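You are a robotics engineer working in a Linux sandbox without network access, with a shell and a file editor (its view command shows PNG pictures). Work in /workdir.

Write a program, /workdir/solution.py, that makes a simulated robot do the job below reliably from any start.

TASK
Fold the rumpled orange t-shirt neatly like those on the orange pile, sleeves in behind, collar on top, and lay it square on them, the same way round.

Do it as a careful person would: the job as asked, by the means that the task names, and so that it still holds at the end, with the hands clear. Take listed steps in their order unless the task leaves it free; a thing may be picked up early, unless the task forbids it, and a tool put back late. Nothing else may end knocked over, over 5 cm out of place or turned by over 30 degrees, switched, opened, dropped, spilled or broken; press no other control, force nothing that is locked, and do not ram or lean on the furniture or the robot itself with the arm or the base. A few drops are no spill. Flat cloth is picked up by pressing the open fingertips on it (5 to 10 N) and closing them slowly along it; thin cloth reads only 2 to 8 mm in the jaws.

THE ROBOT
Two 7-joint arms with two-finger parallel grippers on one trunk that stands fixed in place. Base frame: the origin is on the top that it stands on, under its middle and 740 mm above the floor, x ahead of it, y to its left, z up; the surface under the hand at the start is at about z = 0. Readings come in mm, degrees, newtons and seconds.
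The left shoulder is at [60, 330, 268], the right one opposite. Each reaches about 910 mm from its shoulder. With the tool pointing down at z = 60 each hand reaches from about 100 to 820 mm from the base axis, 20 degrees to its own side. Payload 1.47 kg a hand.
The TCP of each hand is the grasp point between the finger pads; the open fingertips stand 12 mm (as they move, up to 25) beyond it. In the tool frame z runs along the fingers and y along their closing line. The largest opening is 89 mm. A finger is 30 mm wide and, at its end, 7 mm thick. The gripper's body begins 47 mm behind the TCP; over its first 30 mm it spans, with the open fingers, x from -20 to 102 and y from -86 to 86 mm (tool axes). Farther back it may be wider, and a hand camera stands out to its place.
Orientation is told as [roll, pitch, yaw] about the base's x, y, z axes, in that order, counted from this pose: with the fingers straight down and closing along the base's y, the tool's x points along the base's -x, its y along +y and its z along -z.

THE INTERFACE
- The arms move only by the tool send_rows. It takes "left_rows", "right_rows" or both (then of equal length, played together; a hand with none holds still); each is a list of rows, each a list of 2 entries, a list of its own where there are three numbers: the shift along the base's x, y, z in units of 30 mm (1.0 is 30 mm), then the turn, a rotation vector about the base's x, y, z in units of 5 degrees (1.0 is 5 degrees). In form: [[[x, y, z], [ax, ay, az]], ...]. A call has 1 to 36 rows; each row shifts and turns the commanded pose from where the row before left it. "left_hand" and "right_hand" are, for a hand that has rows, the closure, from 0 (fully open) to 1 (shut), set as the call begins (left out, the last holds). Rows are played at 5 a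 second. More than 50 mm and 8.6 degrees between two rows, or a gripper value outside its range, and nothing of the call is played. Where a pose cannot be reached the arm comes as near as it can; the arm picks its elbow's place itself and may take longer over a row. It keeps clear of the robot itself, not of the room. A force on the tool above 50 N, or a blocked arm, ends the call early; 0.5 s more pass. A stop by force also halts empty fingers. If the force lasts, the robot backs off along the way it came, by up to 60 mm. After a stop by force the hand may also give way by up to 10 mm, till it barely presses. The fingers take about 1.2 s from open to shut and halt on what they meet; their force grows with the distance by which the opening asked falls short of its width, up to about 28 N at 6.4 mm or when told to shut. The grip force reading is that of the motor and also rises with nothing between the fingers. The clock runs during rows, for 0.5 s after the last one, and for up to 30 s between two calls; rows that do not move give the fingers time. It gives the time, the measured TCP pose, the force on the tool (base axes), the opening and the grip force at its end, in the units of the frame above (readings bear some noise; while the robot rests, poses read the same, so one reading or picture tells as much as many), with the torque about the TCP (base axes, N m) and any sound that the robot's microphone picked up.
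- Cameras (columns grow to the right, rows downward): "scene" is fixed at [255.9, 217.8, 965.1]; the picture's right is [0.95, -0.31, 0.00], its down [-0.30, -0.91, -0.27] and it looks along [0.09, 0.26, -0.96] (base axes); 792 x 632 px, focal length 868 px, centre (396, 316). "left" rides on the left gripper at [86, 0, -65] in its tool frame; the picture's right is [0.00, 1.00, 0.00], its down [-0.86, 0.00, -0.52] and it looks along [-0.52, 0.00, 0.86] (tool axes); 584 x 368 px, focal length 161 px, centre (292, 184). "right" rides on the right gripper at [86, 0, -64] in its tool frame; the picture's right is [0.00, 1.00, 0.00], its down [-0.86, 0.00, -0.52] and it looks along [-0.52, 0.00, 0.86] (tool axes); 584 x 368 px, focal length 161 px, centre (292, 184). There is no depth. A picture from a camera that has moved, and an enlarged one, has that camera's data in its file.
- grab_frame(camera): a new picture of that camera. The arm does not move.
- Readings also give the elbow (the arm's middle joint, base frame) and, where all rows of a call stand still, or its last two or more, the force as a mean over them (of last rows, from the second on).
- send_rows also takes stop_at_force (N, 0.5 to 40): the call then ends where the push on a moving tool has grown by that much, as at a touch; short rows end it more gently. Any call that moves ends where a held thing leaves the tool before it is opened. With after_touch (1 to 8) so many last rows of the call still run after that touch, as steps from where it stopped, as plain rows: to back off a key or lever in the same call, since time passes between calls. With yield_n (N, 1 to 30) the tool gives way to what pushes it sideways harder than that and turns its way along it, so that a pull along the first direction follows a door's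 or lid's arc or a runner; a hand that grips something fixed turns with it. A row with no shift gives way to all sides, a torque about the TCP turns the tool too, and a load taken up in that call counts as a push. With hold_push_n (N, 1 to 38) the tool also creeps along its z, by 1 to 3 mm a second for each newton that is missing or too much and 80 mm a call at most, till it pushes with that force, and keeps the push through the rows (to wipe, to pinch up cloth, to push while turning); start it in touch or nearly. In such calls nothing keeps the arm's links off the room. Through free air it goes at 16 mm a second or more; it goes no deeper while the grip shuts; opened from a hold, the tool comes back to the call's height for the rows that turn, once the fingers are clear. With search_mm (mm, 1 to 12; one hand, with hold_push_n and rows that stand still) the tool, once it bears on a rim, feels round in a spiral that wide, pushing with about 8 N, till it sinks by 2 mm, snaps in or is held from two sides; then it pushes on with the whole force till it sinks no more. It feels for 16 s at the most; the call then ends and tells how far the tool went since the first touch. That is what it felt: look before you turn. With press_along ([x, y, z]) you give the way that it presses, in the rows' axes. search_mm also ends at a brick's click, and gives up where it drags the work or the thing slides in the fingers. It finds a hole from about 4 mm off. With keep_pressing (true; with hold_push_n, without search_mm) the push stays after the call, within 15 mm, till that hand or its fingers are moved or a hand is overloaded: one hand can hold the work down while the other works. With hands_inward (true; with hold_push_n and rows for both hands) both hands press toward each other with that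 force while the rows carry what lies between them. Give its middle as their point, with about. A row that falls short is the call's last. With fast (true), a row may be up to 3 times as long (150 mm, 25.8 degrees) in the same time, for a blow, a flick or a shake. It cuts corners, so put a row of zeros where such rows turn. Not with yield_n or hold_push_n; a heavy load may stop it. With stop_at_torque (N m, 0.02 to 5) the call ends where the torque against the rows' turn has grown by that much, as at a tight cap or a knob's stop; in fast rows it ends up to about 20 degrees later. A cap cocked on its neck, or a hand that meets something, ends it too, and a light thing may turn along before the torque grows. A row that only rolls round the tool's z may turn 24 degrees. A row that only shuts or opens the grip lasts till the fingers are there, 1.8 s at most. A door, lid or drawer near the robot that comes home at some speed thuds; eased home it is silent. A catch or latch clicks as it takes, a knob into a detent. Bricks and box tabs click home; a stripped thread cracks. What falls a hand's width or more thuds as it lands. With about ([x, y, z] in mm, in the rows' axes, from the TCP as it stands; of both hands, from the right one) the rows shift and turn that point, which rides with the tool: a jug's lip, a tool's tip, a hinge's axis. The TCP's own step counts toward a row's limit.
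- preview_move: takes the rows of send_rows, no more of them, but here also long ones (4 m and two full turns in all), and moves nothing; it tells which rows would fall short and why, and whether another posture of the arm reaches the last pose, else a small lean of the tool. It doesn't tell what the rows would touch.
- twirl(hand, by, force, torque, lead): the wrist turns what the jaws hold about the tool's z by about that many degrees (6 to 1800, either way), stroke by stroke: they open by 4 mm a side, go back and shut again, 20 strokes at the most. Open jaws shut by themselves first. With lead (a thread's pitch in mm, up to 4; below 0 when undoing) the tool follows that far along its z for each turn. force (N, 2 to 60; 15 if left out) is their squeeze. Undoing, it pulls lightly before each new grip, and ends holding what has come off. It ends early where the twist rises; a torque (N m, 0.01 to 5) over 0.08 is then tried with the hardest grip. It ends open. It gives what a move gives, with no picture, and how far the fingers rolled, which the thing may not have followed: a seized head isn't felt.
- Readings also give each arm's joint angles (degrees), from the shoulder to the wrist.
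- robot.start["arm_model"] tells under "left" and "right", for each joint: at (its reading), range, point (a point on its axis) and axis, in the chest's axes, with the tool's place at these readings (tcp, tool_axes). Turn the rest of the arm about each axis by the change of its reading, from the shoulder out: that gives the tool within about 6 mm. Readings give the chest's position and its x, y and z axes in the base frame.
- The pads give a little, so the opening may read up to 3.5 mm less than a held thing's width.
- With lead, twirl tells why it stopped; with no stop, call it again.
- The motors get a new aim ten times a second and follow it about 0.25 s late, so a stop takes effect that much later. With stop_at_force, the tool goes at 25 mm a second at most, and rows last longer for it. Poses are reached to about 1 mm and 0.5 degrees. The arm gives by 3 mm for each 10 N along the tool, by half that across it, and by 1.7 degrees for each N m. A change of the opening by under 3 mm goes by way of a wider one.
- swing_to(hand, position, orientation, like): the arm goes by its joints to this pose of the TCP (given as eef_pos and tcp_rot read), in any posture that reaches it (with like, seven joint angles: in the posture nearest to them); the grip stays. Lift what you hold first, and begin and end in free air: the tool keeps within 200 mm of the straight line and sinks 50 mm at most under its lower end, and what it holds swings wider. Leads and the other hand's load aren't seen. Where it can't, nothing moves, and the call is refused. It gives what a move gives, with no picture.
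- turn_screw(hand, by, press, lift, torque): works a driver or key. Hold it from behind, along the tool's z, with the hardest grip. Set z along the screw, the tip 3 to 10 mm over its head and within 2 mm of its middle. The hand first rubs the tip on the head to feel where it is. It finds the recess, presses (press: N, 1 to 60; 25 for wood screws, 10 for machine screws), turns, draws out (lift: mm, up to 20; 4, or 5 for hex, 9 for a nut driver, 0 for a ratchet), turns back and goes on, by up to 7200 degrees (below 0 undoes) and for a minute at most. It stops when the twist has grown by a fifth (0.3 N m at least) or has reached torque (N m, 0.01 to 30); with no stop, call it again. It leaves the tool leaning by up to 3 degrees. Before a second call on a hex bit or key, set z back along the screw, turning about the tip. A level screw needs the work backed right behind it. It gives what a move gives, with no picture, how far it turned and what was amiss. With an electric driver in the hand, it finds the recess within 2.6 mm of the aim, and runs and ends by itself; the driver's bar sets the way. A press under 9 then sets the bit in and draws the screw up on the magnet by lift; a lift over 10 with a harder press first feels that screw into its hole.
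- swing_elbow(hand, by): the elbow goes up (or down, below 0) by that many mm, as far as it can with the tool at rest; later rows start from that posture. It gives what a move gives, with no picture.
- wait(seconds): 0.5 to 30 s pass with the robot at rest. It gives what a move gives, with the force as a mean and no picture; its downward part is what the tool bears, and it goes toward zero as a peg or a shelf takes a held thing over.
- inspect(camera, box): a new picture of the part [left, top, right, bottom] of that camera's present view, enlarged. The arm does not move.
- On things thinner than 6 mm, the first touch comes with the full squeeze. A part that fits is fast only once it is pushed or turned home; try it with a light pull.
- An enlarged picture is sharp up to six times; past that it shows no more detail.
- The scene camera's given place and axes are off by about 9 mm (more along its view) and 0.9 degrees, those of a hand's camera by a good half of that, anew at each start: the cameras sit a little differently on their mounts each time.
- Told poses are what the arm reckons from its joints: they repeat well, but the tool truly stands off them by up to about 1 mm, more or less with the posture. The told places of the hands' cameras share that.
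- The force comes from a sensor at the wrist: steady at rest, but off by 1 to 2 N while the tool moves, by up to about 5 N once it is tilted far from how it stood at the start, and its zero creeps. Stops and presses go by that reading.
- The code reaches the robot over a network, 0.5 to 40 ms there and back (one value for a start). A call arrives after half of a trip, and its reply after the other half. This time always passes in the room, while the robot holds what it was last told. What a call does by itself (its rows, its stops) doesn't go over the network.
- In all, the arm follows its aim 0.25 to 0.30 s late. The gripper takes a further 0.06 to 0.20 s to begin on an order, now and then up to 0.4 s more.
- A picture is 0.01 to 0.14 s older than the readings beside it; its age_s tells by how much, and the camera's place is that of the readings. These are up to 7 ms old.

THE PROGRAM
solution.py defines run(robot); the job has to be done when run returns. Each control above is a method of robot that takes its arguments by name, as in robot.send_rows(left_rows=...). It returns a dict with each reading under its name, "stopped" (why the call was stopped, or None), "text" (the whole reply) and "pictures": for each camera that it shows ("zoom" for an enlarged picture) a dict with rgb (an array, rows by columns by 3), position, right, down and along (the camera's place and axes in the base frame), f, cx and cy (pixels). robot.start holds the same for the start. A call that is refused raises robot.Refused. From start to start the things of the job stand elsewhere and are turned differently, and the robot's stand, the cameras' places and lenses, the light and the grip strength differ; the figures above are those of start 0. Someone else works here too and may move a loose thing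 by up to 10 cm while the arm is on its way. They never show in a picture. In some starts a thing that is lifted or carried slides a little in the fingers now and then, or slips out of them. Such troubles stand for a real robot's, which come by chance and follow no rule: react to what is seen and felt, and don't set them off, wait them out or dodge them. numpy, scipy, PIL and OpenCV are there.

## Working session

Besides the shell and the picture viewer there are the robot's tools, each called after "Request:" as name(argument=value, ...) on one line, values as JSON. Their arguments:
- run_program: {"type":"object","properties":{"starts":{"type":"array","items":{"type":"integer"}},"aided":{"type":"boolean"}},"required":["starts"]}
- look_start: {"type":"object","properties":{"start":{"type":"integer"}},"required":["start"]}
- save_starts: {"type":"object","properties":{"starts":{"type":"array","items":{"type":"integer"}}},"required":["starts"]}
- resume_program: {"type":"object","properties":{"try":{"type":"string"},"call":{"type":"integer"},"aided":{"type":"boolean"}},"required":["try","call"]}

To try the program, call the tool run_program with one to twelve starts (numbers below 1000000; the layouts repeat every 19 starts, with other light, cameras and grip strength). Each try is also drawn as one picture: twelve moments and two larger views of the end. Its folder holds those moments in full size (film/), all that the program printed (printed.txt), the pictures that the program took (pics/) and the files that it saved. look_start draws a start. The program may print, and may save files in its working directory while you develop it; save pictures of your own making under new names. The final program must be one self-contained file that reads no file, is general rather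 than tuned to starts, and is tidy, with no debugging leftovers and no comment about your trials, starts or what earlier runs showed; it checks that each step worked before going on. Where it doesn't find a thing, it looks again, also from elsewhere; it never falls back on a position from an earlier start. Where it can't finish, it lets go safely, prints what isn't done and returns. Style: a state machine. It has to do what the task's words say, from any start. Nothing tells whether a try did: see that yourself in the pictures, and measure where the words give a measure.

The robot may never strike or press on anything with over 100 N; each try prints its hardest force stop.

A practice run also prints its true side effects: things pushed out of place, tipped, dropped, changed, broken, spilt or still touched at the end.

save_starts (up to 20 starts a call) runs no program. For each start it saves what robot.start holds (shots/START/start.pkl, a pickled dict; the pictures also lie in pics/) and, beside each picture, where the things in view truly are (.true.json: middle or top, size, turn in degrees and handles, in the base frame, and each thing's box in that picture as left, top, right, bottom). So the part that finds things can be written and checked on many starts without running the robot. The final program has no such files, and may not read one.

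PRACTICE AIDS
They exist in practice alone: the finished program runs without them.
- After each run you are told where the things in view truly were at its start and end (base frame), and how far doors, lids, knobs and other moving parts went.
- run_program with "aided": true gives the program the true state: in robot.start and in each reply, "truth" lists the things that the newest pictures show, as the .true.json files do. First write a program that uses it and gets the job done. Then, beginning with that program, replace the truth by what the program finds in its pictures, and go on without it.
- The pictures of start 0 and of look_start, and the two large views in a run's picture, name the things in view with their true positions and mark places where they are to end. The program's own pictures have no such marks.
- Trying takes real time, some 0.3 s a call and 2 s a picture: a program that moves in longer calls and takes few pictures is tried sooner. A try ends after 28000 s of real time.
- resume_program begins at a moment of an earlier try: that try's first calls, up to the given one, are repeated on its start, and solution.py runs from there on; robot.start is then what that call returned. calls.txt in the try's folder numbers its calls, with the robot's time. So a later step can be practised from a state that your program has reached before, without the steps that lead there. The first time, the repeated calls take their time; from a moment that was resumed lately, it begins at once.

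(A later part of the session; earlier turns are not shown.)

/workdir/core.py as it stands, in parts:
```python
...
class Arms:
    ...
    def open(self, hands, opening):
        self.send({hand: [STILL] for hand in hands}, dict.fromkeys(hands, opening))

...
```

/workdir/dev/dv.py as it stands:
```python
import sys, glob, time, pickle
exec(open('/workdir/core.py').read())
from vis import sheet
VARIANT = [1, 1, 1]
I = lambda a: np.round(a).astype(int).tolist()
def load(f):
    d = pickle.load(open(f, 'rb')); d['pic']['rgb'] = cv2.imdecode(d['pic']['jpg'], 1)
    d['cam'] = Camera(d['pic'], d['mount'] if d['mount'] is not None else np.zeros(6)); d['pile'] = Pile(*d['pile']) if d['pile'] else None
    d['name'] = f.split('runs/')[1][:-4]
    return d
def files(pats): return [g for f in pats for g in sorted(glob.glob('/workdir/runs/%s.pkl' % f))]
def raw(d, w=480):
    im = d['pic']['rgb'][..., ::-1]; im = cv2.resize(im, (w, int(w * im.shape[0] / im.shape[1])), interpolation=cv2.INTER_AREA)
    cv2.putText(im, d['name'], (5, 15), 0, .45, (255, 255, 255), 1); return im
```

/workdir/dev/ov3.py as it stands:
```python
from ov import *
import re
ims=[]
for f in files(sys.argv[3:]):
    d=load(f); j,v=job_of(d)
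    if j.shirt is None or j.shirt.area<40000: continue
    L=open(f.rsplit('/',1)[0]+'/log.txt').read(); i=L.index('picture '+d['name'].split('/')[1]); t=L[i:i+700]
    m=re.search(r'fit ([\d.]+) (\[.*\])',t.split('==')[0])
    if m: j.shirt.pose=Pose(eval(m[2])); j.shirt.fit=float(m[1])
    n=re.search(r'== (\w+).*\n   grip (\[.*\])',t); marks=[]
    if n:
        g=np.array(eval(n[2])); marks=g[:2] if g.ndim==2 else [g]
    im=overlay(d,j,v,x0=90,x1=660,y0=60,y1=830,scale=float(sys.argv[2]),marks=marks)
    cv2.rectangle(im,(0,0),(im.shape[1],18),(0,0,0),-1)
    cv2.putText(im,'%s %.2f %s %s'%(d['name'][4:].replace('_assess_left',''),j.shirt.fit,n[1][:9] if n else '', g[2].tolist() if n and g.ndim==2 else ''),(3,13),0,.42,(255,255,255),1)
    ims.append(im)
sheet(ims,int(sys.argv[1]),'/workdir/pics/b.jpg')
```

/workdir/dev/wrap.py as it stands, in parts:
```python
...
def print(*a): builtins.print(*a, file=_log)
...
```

View /workdir/pics/b.jpg

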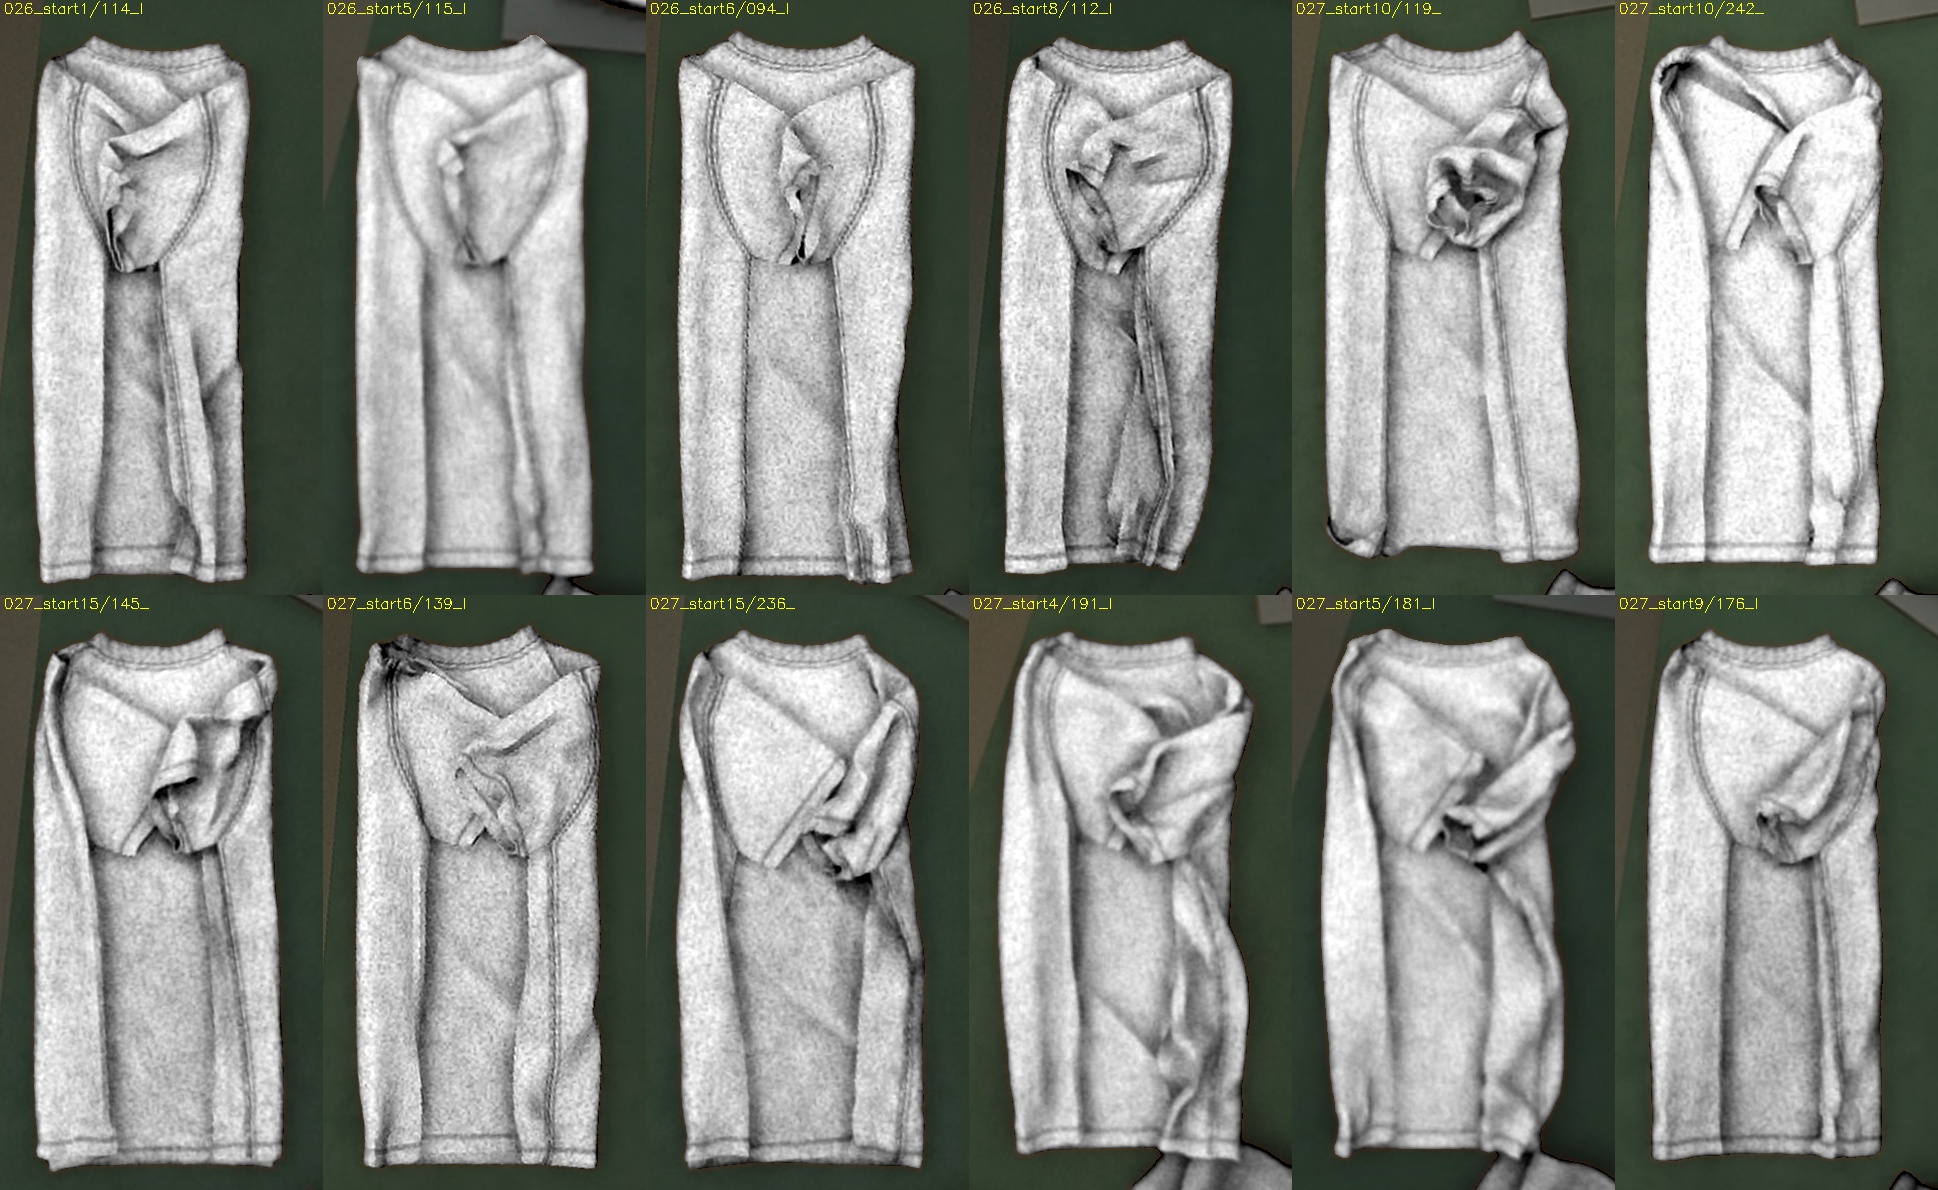

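```bash
cd /workdir/dev; python - <<'E'
import re,glob
out=[]
for r in sorted(glob.glob('/workdir/runs/02[67]_start*')):
    L=open(r+'/log.txt').read()
    for m in re.finditer(r'picture (\d+_assess_left)\n   area (\d+) ink (\d+) fit ([\d.]+) .*\n== (\w+)',L):
        if int(m[3])>900 and int(m[2])>115000 and m[5]!='fold_far_side': out.append(r.split('/')[-1]+'/'+m[1])
print(len(out)); open('/tmp/l.txt','w').write(' '.join(out))
E
python ov3.py 8 0.42 $(cat /tmp/l.txt)
```

```text
39
```

View /workdir/pics/b.jpg

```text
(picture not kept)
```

```bash
cd /workdir/dev; grep -n -B12 -A3 'leant' ../runs/027_start14/log.txt | cut -c1-250; sed -n '/== shake_out/,+32p' ../runs/027_start12/log.txt | head -60 | cut -c1-200; python raw.py 2>&1 | tail -1; cat raw.py; cat ov.py
```

```text
237-#183 2656r 456.9s | L [534, 641, 116] F[0.1, 0.2, -0.2] w23.6 ex196 | R [598, 142, 118] F[-0.8, -0.2, 0.8] w24.5 ex225 
238-== assess (after call 183)
239-#184 2660r 459.9s | L [439, 499, 591] F[-0.3, 1.5, 0.3] w88.7 ex50 | R [381, 4, 348] F[-0.3, -0.5, 0.6] w88.3 ex90 
240-#185 picture 185_assess_right
241-#186 picture 186_assess_left
242-   area 121788 ink 2925 fit 0.956 [483.38, 391.41, 321.67, 44.54, 78.09, -0.01, 0.01]
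243-== turn_over (after call 186)
244-   grip [[272, 339], [497, 652], [142, 53], [164, 468]] 54
245-#187 2674r 465.3s | L [497, 652, 31] F[0.6, 0.5, 0.5] w38.1 ex208 | R [271, 339, 36] F[-1.1, -0.5, 0.9] w38.4 ex65 
246-#188 2688r 466.9s | L [498, 652, 29] F[-0.2, -0.5, 5.1] w38.4 ex209 | R [272, 342, 31] F[-1.5, -0.7, 2.2] w38.4 ex67 hold_push_n
247-#189 2710r 469.2s | L [499, 653, 30] F[0.3, 0.3, 6.1] w4.3 ex210 | R [274, 344, 30] F[-0.5, -1.1, 6.3] w1.9 ex66 hold_push_n
248-#190 2767r 475.0s | L [197, 631, 401] F[0.0, -0.2, -0.5] w4.0 ex-128 | R [213, 276, 407] F[-0.7, -0.2, 0.5] w1.9 ex41 
249:     ! the left upper arm leant on something, up to 43 N
250-     ! stopped in row 15 (left hand): the arm was blocked (upper arm on something outside); the commanded pose is now the measured one
251-turn_over: the left hand fell short: stopped in row 15 (left hand): the arm was blocked (upper arm on something outside); the commanded pose is now the measured one
252-== recover (after call 190)
== shake_out (after call 31)
   grip [448, 571, 0] 53
#32 46r 51.9s | L [449, 572, 32] F[-0.4, 0.1, 0.4] w38.4 ex205 
#33 56r 53.5s | L [450, 572, 30] F[-1.1, -0.8, 5.5] w38.4 ex207 hold_push_n
#34 123r 59.0s | L [450, 573, 30] F[-0.2, 0.5, 6.0] w6.9 ex208 hold_push_n
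#35 178r 63.8s | L [406, 269, 634] F[0.1, 0.1, -0.8] w6.4 ex35 
#36 246r 69.5s | L [439, 740, 182] F[-0.3, 0.0, -0.3] w6.4 ex203 
#37 276r 72.1s | R [401, 122, 326] F[-0.4, -0.8, -0.2] w88.8 ex90 
#38 picture 038_shake_out_right
#39 315r 74.9s | L [439, 749, 83] F[0.0, -0.2, 0.1] w6.0 ex238 | R [383, -290, 323] F[-0.1, -0.4, 0.1] w88.8 ex-5 
#40 332r 76.2s swing right [-5, -480, 517] [-40, -388, 542] 
#41 350r 77.7s | L [439, 751, 72] F[0.4, -0.1, 0.3] w6.0 ex243 | R [380, -330, 323] F[-0.1, 0.0, 0.0] w88.8 ex-42 
#42 364r 79.0s | L [439, 751, 71] F[0.0, 0.2, 0.4] w40.0 ex242 
#43 379r 81.1s | L [440, 772, 152] F[-0.3, 0.0, -0.1] w40.0 ex227 
#44 381r 83.2s | L [377, 498, 222] F[-0.1, 0.4, -0.3] w40.0 ex-16 
== shake_out (after call 44)
   grip [378, 498, 0] 79
#45 387r 85.8s | L [379, 497, 33] F[-0.3, 0.2, 0.6] w38.0 ex125 
#46 402r 87.3s | L [380, 498, 29] F[-1.9, 0.0, 6.8] w38.4 ex129 hold_push_n
#47 475r 92.9s | L [380, 499, 30] F[-0.7, 0.1, 5.6] w6.9 ex128 hold_push_n
#48 538r 98.4s | L [406, 268, 634] F[0.1, 0.2, -0.9] w4.8 ex31 
#49 594r 104.2s | L [440, 740, 182] F[-0.3, -0.3, -0.1] w4.8 ex199 
#50 626r 107.7s | R [400, 119, 326] F[-0.1, -0.9, -0.4] w88.8 ex84 
#51 picture 051_shake_out_right
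#52 652r 110.5s | L [440, 750, 72] F[-0.2, 0.4, 0.0] w4.8 ex236 | R [380, -330, 322] F[0.0, 0.0, 0.0] w88.8 ex-43 
#53 663r 111.9s | L [440, 750, 73] F[0.0, 0.2, 0.0] w39.6 ex236 
#54 676r 114.0s | L [440, 772, 153] F[-0.5, 0.3, 0.1] w39.6 ex217 
#55 679r 117.1s | L [412, 420, 223] F[-0.2, 0.4, -0.3] w39.6 ex2 
== shake_out (after call 55)
   grip [412, 419, 0] 69
#56 685r 119.8s | L [411, 419, 32] F[0.0, 0.4, 0.2] w38.4 ex131 
#57 698r 121.3s | L [412, 419, 28] F[-1.4, -0.4, 6.0] w38.9 ex136 hold_push_n
#58 720r 123.7s | L [413, 420, 29] F[-0.3, 0.4, 4.4] w4.4 ex135 hold_push_n
== shake_out (after call 66)
   grip [428, 433, 0] 89
#67 884r 149.5s | L [429, 433, 33] F[-1.0, 0.4, 4.5] w37.5 ex143 
#68 897r 151.1s | L [429, 433, 33] F[-1.0, -0.4, 6.3] w37.5 ex143 hold_push_n
#69 922r 153.0s | L [430, 433, 34] F[-0.8, -0.2, 7.6] w6.0 ex143 hold_push_n
#70 991r 159.0s | L [407, 270, 634] F[-0.5, 0.0, -0.7] w5.3 ex30 
#71 1042r 164.8s | L [440, 740, 182] F[-0.7, 0.0, -0.1] w4.8 ex183 
#72 1068r 168.4s | R [400, 120, 326] F[-0.1, -0.6, -0.3] w88.8 ex85 
#73 picture 073_shake_out_right
#74 1103r 172.0s | L [439, 750, 73] F[-0.7, 0.2, 0.4] w4.8 ex217 | R [380, -328, 323] F[0.0, 0.1, -0.1] w88.8 ex-43 
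#75 1115r 173.3s | L [439, 750, 73] F[-0.7, 0.0, 0.2] w39.6 ex217 
#76 1125r 175.4s | L [440, 772, 152] F[-0.2, 0.1, 0.4] w39.6 ex202 
#77 1126r 177.6s | L [486, 486, 223] F[-0.3, 0.3, 0.6] w39.6 ex95 
== shake_out (after call 77)
   grip [486, 487, 0] 104
#78 1131r 180.9s | L [487, 488, 32] F[-0.3, 0.4, 0.4] w38.0 ex193 
#79 1141r 182.5s | L [487, 488, 28] F[-0.9, -0.3, 5.6] w38.4 ex196 hold_push_n
#80 1154r 184.2s | L [488, 488, 30] F[0.5, 0.2, 5.8] w7.1 ex194 hold_push_n
#81 1206r 190.6s | L [406, 269, 633] F[-0.3, 0.3, -0.7] w6.9 ex28 
#82 1246r 195.6s | L [439, 741, 181] F[-0.2, 0.0, 0.4] w6.9 ex179 
#83 1272r 199.1s | R [401, 119, 325] F[-0.3, -0.9, -0.2] w88.8 ex85 
#84 picture 084_shake_out_right
#85 1302r 202.7s | L [439, 751, 74] F[-0.5, 0.0, 0.2] w6.9 ex213 | R [380, -328, 324] F[-0.2, 0.0, -0.2] w88.8 ex-43 
#86 1312r 204.0s | L [439, 751, 73] F[-0.5, 0.2, 0.4] w39.6 ex213 
#87 1323r 206.1s | L [440, 772, 154] F[-0.1, -0.1, 0.3] w39.6 ex197 
#88 1325r 208.4s | L [408, 438, 222] F[-0.1, 0.2, 0.1] w39.6 ex11 
== shake_out (after call 88)
IndexError: list index out of range
from dv import *
sheet([raw(load(f), int(sys.argv[2])) for f in files(sys.argv[3:])], int(sys.argv[1]), '/workdir/pics/b.jpg')
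from dv import *
_cat = []
def job_of(d):
    j = Job.__new__(Job); j.pile, j.table_edge, j.axis = d['pile'], d['edge'], d['axis']
    if not _cat: _cat.extend(fold_catalogue())
    j.catalogue = _cat
    j.shirt, v = j.find_shirt(d['cam']); j.clutter = np.zeros(MAP_SHAPE, bool); j.map_clutter(v)
    return j, v
def overlay(d, j, view, fit=True, x0=130, x1=680, y0=130, y1=850, scale=1, marks=()):
    im = view.camera.plan(view.z)[..., ::-1].transpose(1, 0, 2).copy()
    P = lambda p: np.round((np.asarray(p)[..., :2] - MAP_ORIGIN)[..., ::-1]).astype(np.int32)
    s = j.shirt
    if s is not None and s.pose is not None and fit:
        for l, c in zip(s.pose.layers(), ((255, 255, 0), (255, 0, 255))):
            if len(l) > 2: cv2.polylines(im, [P(l)], True, c, 1)
    for t in d['truth'] or []:
        if t['name'] == 'orange t-shirt':
            for n, p in zip(('H', 'H', 'S', 'S', 'N'), t['own_corners'] + [t['neck']]):
                cv2.circle(im, tuple(P(p).tolist()), 3, (255, 255, 255), -1); cv2.putText(im, n, tuple((P(p) + 5).tolist()), 0, .6, (255, 255, 255), 2)
    for p in marks: cv2.circle(im, tuple(P(p).tolist()), 6, (255, 0, 0), 2)
    for x in range(0, 720, 100):
        for y in range(-400, 920, 100): cv2.drawMarker(im, (y + 400, x), (0, 255, 255), cv2.MARKER_CROSS, 6, 1)
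    im = im[x0:x1, y0 + 400:y1 + 400].copy()
    if scale != 1: im = cv2.resize(im, None, fx=scale, fy=scale, interpolation=cv2.INTER_AREA)
    cv2.putText(im, d['name'] + (' %.3f' % s.fit if s is not None else ''), (5, 15), 0, .5, (255, 255, 255), 1)
    return im
if __name__ == '__main__':
    ims = []
    for f in files(sys.argv[3:]):
        d = load(f); j, v = job_of(d)
        if j.shirt is None or j.shirt.area < 40000 and 'assess' in f: continue
        if j.shirt.area > 75000 and 'shake' not in f: j.shirt.recognise(j.catalogue)
        ims.append(overlay(d, j, v, scale=float(sys.argv[2])))
    sheet(ims, int(sys.argv[1]), '/workdir/pics/b.jpg')
```

```bash
cd /workdir/dev; ls ../runs/027_start14 | grep -v pkl; sed -n 186,192p ../runs/027_start14/calls.txt | cut -c1-300; grep -h -A3 'hold_push_n$' ../runs/027*/log.txt | grep -E 'L \[[0-9]+, [0-9]+, (39|40|41|42|43|44)[0-9]\]' | sed -E 's/.*\| L (\[[^]]*\]).* (ex-?[0-9]+) \| R (\[[^]]*\]).*(ex-?[0-9]+).*/\1 \2 \3 \4/' | sort -t x -k2 -n | head -30; cat mock.py; python raw.py 5 380 '027_start12/0*shake_out_right' '027_start12/1[0-2]*shake_out_right'
```

```text
calls.txt
film
film.png
job.pk
log.txt
pics
printed.txt
solution.py
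186 460.0 s inspect
187 465.3 s send_rows
188 466.9 s send_rows
189 469.2 s send_rows
190 475.0 s send_rows
191 476.4 s send_rows
192 477.1 s send_rows
[197, 631, 401] ex-128 [213, 276, 407] ex41
[121, 566, 432] ex-65 [219, 243, 432] ex119
[145, 542, 432] ex-65 [211, 293, 431] ex108
[180, 484, 405] ex-62 [223, 116, 396] ex87
[186, 526, 405] ex-61 [230, 180, 395] ex95
[180, 497, 405] ex-59 [228, 102, 396] ex73
[137, 612, 432] ex-58 [208, 290, 436] ex119
[159, 622, 435] ex-57 [208, 280, 435] ex21
[179, 512, 405] ex-57 [225, 134, 398] ex88
[181, 499, 405] ex-57 [230, 100, 398] ex-14
[184, 470, 406] ex-57 [226, 129, 395] ex63
[115, 588, 432] ex-56 [225, 221, 430] ex111
[156, 626, 430] ex-56 [211, 234, 428] ex38
[183, 548, 404] ex-56 [231, 156, 396] ex40
[158, 591, 429] ex-55 [209, 236, 430] ex28
[185, 460, 406] ex-55 [224, 140, 397] ex89
[155, 613, 431] ex-54 [207, 246, 429] ex40
[178, 498, 406] ex-54 [227, 100, 395] ex103
[176, 567, 405] ex-53 [227, 153, 399] ex155
[179, 505, 405] ex-53 [225, 133, 398] ex21
[184, 546, 405] ex-53 [233, 156, 396] ex70
[182, 521, 405] ex-52 [221, 203, 399] ex143
[136, 613, 430] ex-51 [209, 285, 431] ex143
[174, 582, 403] ex-51 [227, 138, 398] ex123
[177, 546, 405] ex-51 [224, 170, 397] ex106
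[179, 513, 406] ex-51 [230, 87, 398] ex61
[137, 576, 432] ex-50 [218, 259, 430] ex100
[182, 514, 405] ex-50 [230, 129, 398] ex25
[133, 586, 430] ex-49 [221, 254, 431] ex41
[154, 641, 428] ex-48 [214, 220, 428] ex36
from dv import *
import json
class Mock:
    class Refused(Exception): pass
    def __init__(s, k):
        s.start = pickle.load(open('/workdir/shots/%d/start.pkl' % k, 'rb'))
        s.L = {h: Linkage(s.start['arm_model'][h], s.start['chest position']) for h in HANDS}
        s.q = {h: np.array(s.start[h + '_joint angles']) for h in HANDS}
        s.p = {h: vec(*s.start[h + '_eef_pos']) for h in HANDS}
        s.R = {h: Rotation.from_euler('xyz', s.start[h + '_tcp_rot'], degrees=True) for h in HANDS}
        s.w = dict.fromkeys(HANDS, 89.); s.t = 0; s.verbose = True; s.worst = {}
    def note(s, k, v): s.worst[k] = min(s.worst.get(k, 1e9), round(float(v)))
    def reply(s, stop=None):
        r = {'stopped': stop, 'clock': s.t}
        for h in HANDS:
            r.update({h + '_eef_pos': s.p[h].tolist(), h + '_tcp_rot': s.R[h].as_euler('xyz', degrees=True).tolist(), h + '_gripper_width': s.w[h], h + '_joint angles': s.q[h].tolist()})
        return r
    def links(s, h):
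        P = s.L[h].posed(s.q[h])[1]; R = s.R[h].as_matrix() * (-1, 1, -1); p = s.p[h]
        seg = [(SHOULDER[h] - (0, 0, 268), P[1], 50), (P[1], P[3], 50), (P[3], P[5], 42), (P[5], p - 247 * R[:, 2], 42), (p - 247 * R[:, 2], p - 90 * R[:, 2], 45), (p + R @ vec(86, 0, -65), p + R @ vec(70, 0, -90), 22), (p, p - 60 * R[:, 2], 22)]
        return np.vstack([np.c_[np.linspace(a, b, 12), [r] * 12] for a, b, r in seg])
    def send_rows(s, **kw):
        hs = [h for h in HANDS if h + '_rows' in kw]; n = len(kw[hs[0] + '_rows']); assert 1 <= n <= 36
        if 'stop_at_force' in kw: n = min(n, 4)
        for i in range(n):
            for h in hs:
                row = kw[h + '_rows'][i]; assert np.linalg.norm(row[0]) * 30 <= 50 and np.linalg.norm(row[1]) * 5 <= 8.6
                for _ in range(2):
                    half = np.array(row) / 2; s.q[h] = s.q[h] + s.L[h].step(s.q[h] + s.L[h].step(s.q[h], half) / 2, half)
                s.p[h] = s.p[h] + np.array(row[0]) * 30; s.R[h] = Rotation.from_rotvec(np.array(row[1]) * 5, degrees=True) * s.R[h]
                P = s.L[h].posed(s.q[h])[1]
                s.note(h[0] + 'ex', P[3][0]); s.note(h[0] + 'reach', 648 - dist(P[1], P[5])); s.note(h[0] + 'j7', 175 - abs(s.q[h][6])); s.note(h[0] + 'j6', 178 - s.q[h][5])
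            a, b = s.links('left'), s.links('right')
            s.note('gap', (np.linalg.norm(a[:, None, :3] - b[None, :, :3], axis=2) - a[:, None, 3] - b[None, :, 3]).min())
            s.note('post', min((np.hypot(*c[12:, :2].T) - c[12:, 3] - 45).min() for c in (a, b)))
        for h in hs:
            if h + '_hand' in kw: s.w[h] = max(4, 89 * (1 - kw[h + '_hand']))
        s.t += n / 5 + .5
        if s.verbose: print('   %5.1f' % s.t, n, *['%s %s ex%d' % (h[0], I(s.p[h]), s.L[h].posed(s.q[h])[1][3][0]) for h in hs])
        return s.reply()
    def swing_elbow(s, hand, by):
        L = s.L[hand]; s.note('swings', s.worst.get('swings', 0) - 1)
        for _ in range(60):
            axes, P = L.posed(s.q[hand]); J = np.vstack([np.cross(axes, P[7] - P[:7]).T / 1000, axes.T]); nul = np.linalg.svd(J)[2][-1]
            z = [L.posed(s.q[hand] + d * nul)[1][3][2] for d in (-1.5, 0, 1.5)]
            if np.argmax(z) == 1: break
            s.q[hand] = s.q[hand] + 1.5 * (np.argmax(z) - 1) * nul
        s.t += 1.2
        return s.reply()
def true_pile(k):
    tr = json.load(open(glob.glob('/workdir/shots/%d/pics/*right.true.json' % k)[0]))['things']
    T = max((t for t in tr if t['name'].startswith('folded')), key=lambda t: t['centre'][2])
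    return Pile(vec(*T['centre'][:2]) - (0, 4), T['yaw'] - 91, 221, 196, 50, np.zeros((1, 2)))
def mock_job(k, verbose=False):
    m = Mock(k); m.verbose = verbose; job = Job(m); job.table_edge = 600; job.pile = true_pile(k); job.follow_pile = lambda hand: True
    job.arms.picture = lambda hand, points=None: job.cam
    return m, job
def old(f): return Camera(pickle.load(open(glob.glob('/workdir/runs/%s.pkl' % f)[0], 'rb'))['pic'])
if __name__ == '__main__':
    for k in map(int, sys.argv[1:]):
        m, job = mock_job(k, len(sys.argv) == 2); print('layout', k, I(job.pile.centre), job.pile.angle)
        for pic, state in (('009_start2/005_diag', 'assess'), ('007_start1/008_laid2', None), ('017_start2/017_flat', None if 0 else 'assess'), ('017_start2/017_flat', None), ('018_start2/012_flat', 'fold_near_side'), ('020_start2/012_flapB', 'lay_on_pile')):
            job.cam = old(pic); st = getattr(job, state) if state else nxt
            if state in ('fold_near_side', 'lay_on_pile'):
                job.look_at_strip = lambda: (lambda sh: (sh, Strip(sh, 97)))(job.look())
            m.worst = {}
            try:
                nxt = st()
                if nxt.__name__ == 'spread': print('  ', st.__name__, m.worst); m.worst = {}; st = nxt; nxt = st()
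            except Setback as e: print('   SETBACK', e); job.put_down()
            print('  ', st.__name__, '->', nxt.__name__, m.worst, '%.0fs' % m.t, job.axis)
```

View /workdir/pics/b.jpg

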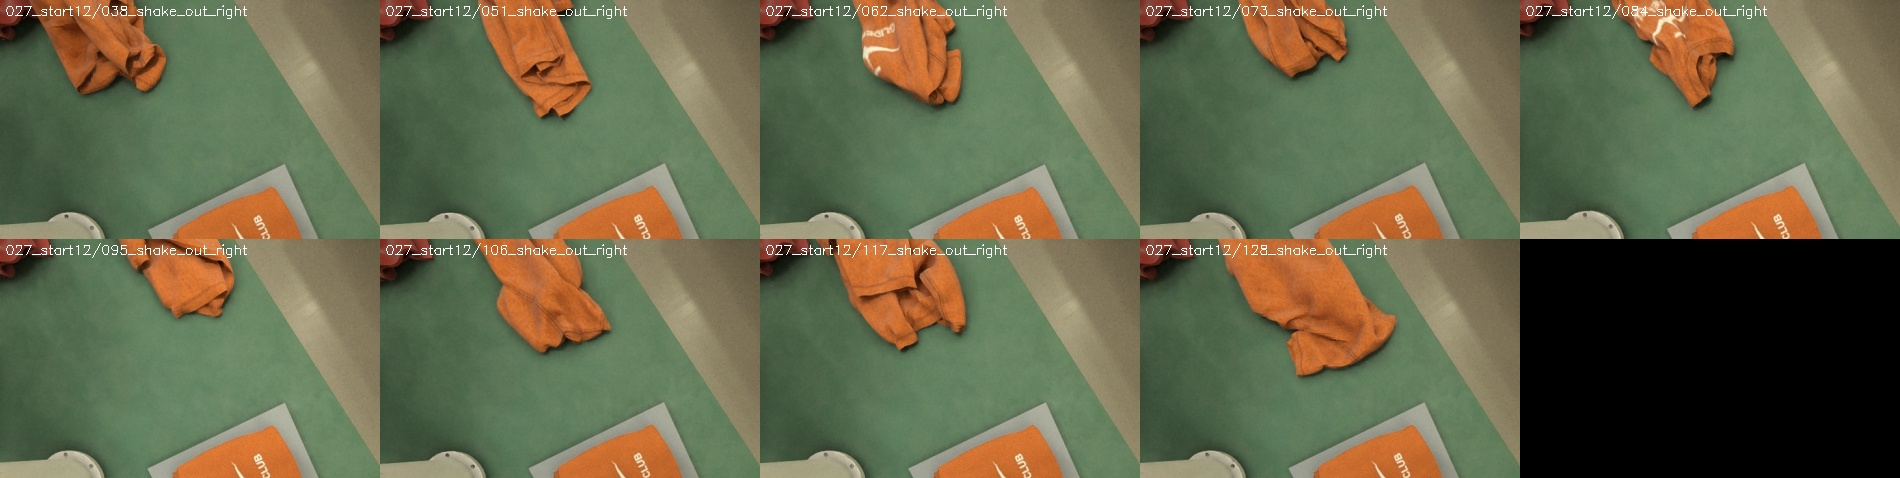

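```bash
cd /workdir/dev; grep -E '^[a-z_]+: ' ../runs/02[5-7]*/log.txt | sed 's#../runs/##; s#/log.txt##' | cut -c1-150; cat m4.py; cat land.py; cat f1err.py; cat sum.py
```

```text
025_start1:spread: the right hand fell short: None
026_start0:fold_near_side: the right hand fell short: stopped in row 3 (left hand): the arm was blocked (arm near the other arm); the commanded pose i
026_start10:fold_near_side: the near sleeve is not spread
026_start12:fold_far_side: the right hand caught no cloth
026_start12:fold_far_side: the right hand caught no cloth
026_start2:turn_over: the cloth slipped from the right hand
026_start3:turn_over: the cloth slipped from the left hand
026_start4:turn_over: the cloth slipped from the right hand
026_start7:fold_near_side: the collar is not in the middle
026_start8:lay_on_pile: the strip is 178 to 204 mm wide
027_start10:check: it lies off the pile and something sticks out
027_start10:fold_near_side: the collar would not be in the middle
027_start10:lay_on_pile: the strip is 195 to 211 mm wide, or lopsided
027_start10:check: it lies off the pile and something sticks out
027_start14:turn_over: the left hand fell short: stopped in row 15 (left hand): the arm was blocked (upper arm on something outside); the commanded po
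027_start15:check: it lies off the pile and something sticks out
027_start15:check: it lies off the pile and something sticks out
027_start16:fold_near_side: the hem does not lie spread and free
027_start16:fold_near_side: the collar would not be in the middle
027_start4:check: it lies off the pile and something sticks out
027_start5:spread: the cloth slipped from the left hand
027_start5:check: it lies off the pile and it lies askew and something sticks out
027_start6:lay_on_pile: the strip is 199 to 215 mm wide, or lopsided
027_start6:check: it lies off the pile and something sticks out
027_start6:lay_on_pile: the cloth slipped from the right hand
027_start9:check: it lies off the pile and it lies askew and something sticks out
from mock import *
import mock, dv
from ov import *
ims = []
for f in files(sys.argv[1:]):
    d = load(f); k = int(d['name'].split('start')[1].split('/')[0]) % 19
    m, job = mock_job(k, False); job.cam = d['cam']; job.pile = d['pile']; job.table_edge = d['edge']; job.trailing = vec(-1, 0); job.axis = d['axis']
    name = d['name'].split('/')[1][4:-5]; marks = []; p0 = job.arms.pinch
    def pinch(*a, **kw): marks.extend(s.tip for s in kw.values()); return p0(*a, **kw)
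    job.arms.pinch = pinch
    l0 = job.lay
    def lay(end, axis, *a): print('      lay', I(end), axis, I(a)); return l0(end, axis, *a)
    job.lay = lay
    try:
        st = getattr(job, name)
        if name == 'assess': st = st()
        m.worst = {}; nxt = st(); print(d['name'], st.__name__, '->', nxt.__name__, m.worst, [I(p[:2]) for p in marks], job.grip and len(job.grip) == 4 and type(job.grip) is Grip and I(job.grip.top_mark))
    except Setback as e: print(d['name'], 'SETBACK', e)
    ims.append(overlay(d, job, View(d['cam'], 3), scale=.55, marks=marks))
sheet(ims, 4, '/workdir/pics/b.jpg')
from ov import *
import re
for dd in sorted(glob.glob('/workdir/runs/%s_start*' % sys.argv[1])):
    L = open(dd + '/log.txt').read().split('\n'); st = None; last = None; rel = None; grip = None
    for i, l in enumerate(L):
        m = re.match(r'== (\w+)', l)
        if m:
            if m[1] in ('turn_over', 'fold_far_side', 'fold_near_side', 'lay_on_pile'): prev = st; st = m[1]
        if l.startswith('   grip [['): grip = eval(l[8:l.rindex(']') + 1])
        m = re.search(r'L (\[.*?\]) F.*? w(2[2-6])\.\d.*R (\[.*?\]) F.*? w2[2-6]', l)
        if m and eval(m[1])[2] < 45: rel = (st, vec(*eval(m[1])), vec(*eval(m[3])), grip)
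        m = re.search(r'picture (\d+_(assess|fold_near_side|lay_on_pile)_left)', l)
        if m:
            d = pickle.load(open(dd + '/' + m[1] + '.pkl', 'rb')); t = [t for t in d['truth'] if t['name'] == 'orange t-shirt']
            if t and (rel or m[2] == 'lay_on_pile'):
                t = t[0]
                if rel and rel[0] in ('turn_over', 'fold_far_side'):
                    ax = bearing(rel[1] - rel[2]); loc = lambda p: I((vec(*p[:2]) - rel[2][:2]) @ turning(ax))
                    print(dd[-9:], m[1][:3], rel[0][:6], rel[3][2], 'R', I(rel[2][:2]), 'ax %.0f w %.0f' % (ax, dist(rel[1][:2], rel[2][:2])), 'top', t['top_z'], 'N', loc(t['neck']), 'H', sorted((loc(p) for p in t['own_corners'][:2]), key=lambda p: p[1]), 'S', sorted((loc(p) for p in t['own_corners'][2:]), key=lambda p: p[1]))
                else: print(dd[-9:], m[1], 'top', t['top_z'], [p[2] for p in t['own_corners']])
            rel = None
from ov import *
import re
for dd in sorted(glob.glob('/workdir/runs/%s_start*' % sys.argv[1])):
    T = open(dd + '/log.txt').read()
    for m in re.finditer(r'picture (\d+_assess_left)\n   area.*\n== fold_far_side.*\n   grip (\[.*\]).*\n((?:[#  ].*\n)+)== fold_near_side.*\n(?:#.*\n)+   strip angle \S+ wav \S+ collar (\S+).*widths (.*)', T):
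        d = pickle.load(open(dd + '/' + m[1] + '.pkl', 'rb')); t = [t for t in d['truth'] if t['name'] == 'orange t-shirt'][0]
        g = np.array(eval(m[2]), float); N = vec(*t['neck'][:2]); H = np.array(sorted(t['own_corners'][:2]))[:, :2]
        ax = bearing(H.mean(0) - N); loc = lambda p, o: I((p - o) @ turning(ax))
        w = re.findall(r'w([\d.]+) ex', m[3].split('\n')[2])
        print(dd[-9:], 'top rel neck', loc(g[0], N), 'hem rel corner', loc(g[1], H[0]), 'ax %.0f' % ax, 'jaws', w, 'collar', m[4], m[5])
import sys, glob, re
for run in sys.argv[1:]:
  for d in sorted(glob.glob('/workdir/runs/%s_start*' % run), key=lambda s: int(s.split('start')[1])):
    out = []; last = ''
    for l in open(d + '/log.txt'):
        l = l.rstrip()
        m = re.match(r'== (\w+) \(after call (\d+)', l)
        if m:
            if m[1] not in ('assess', 'survey'): out.append('%s@%s' % ({'shake_out': 'shk', 'spread': 'spr', 'turn_over': 'TO', 'fold_far_side': 'F1', 'fold_near_side': 'F2', 'lay_on_pile': 'T3', 'recover': 'rec'}.get(m[1], m[1]), m[2]))
        elif re.match(r'#\d+ \d+r', l): last = ' '.join(l.split()[:3])
        elif l.startswith('#') or l.startswith('   pile') or l.startswith('   grip'): pass
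        elif l.startswith('   area'):
            w = l.split(); out.append('(%dk i%s %s)' % (int(w[1]) / 1000, w[3], w[5][1:4]))
        else: out.append('\n      [' + l.strip()[:170] + ']')
    print(d.split('/')[-1], last, ' '.join(out))
```

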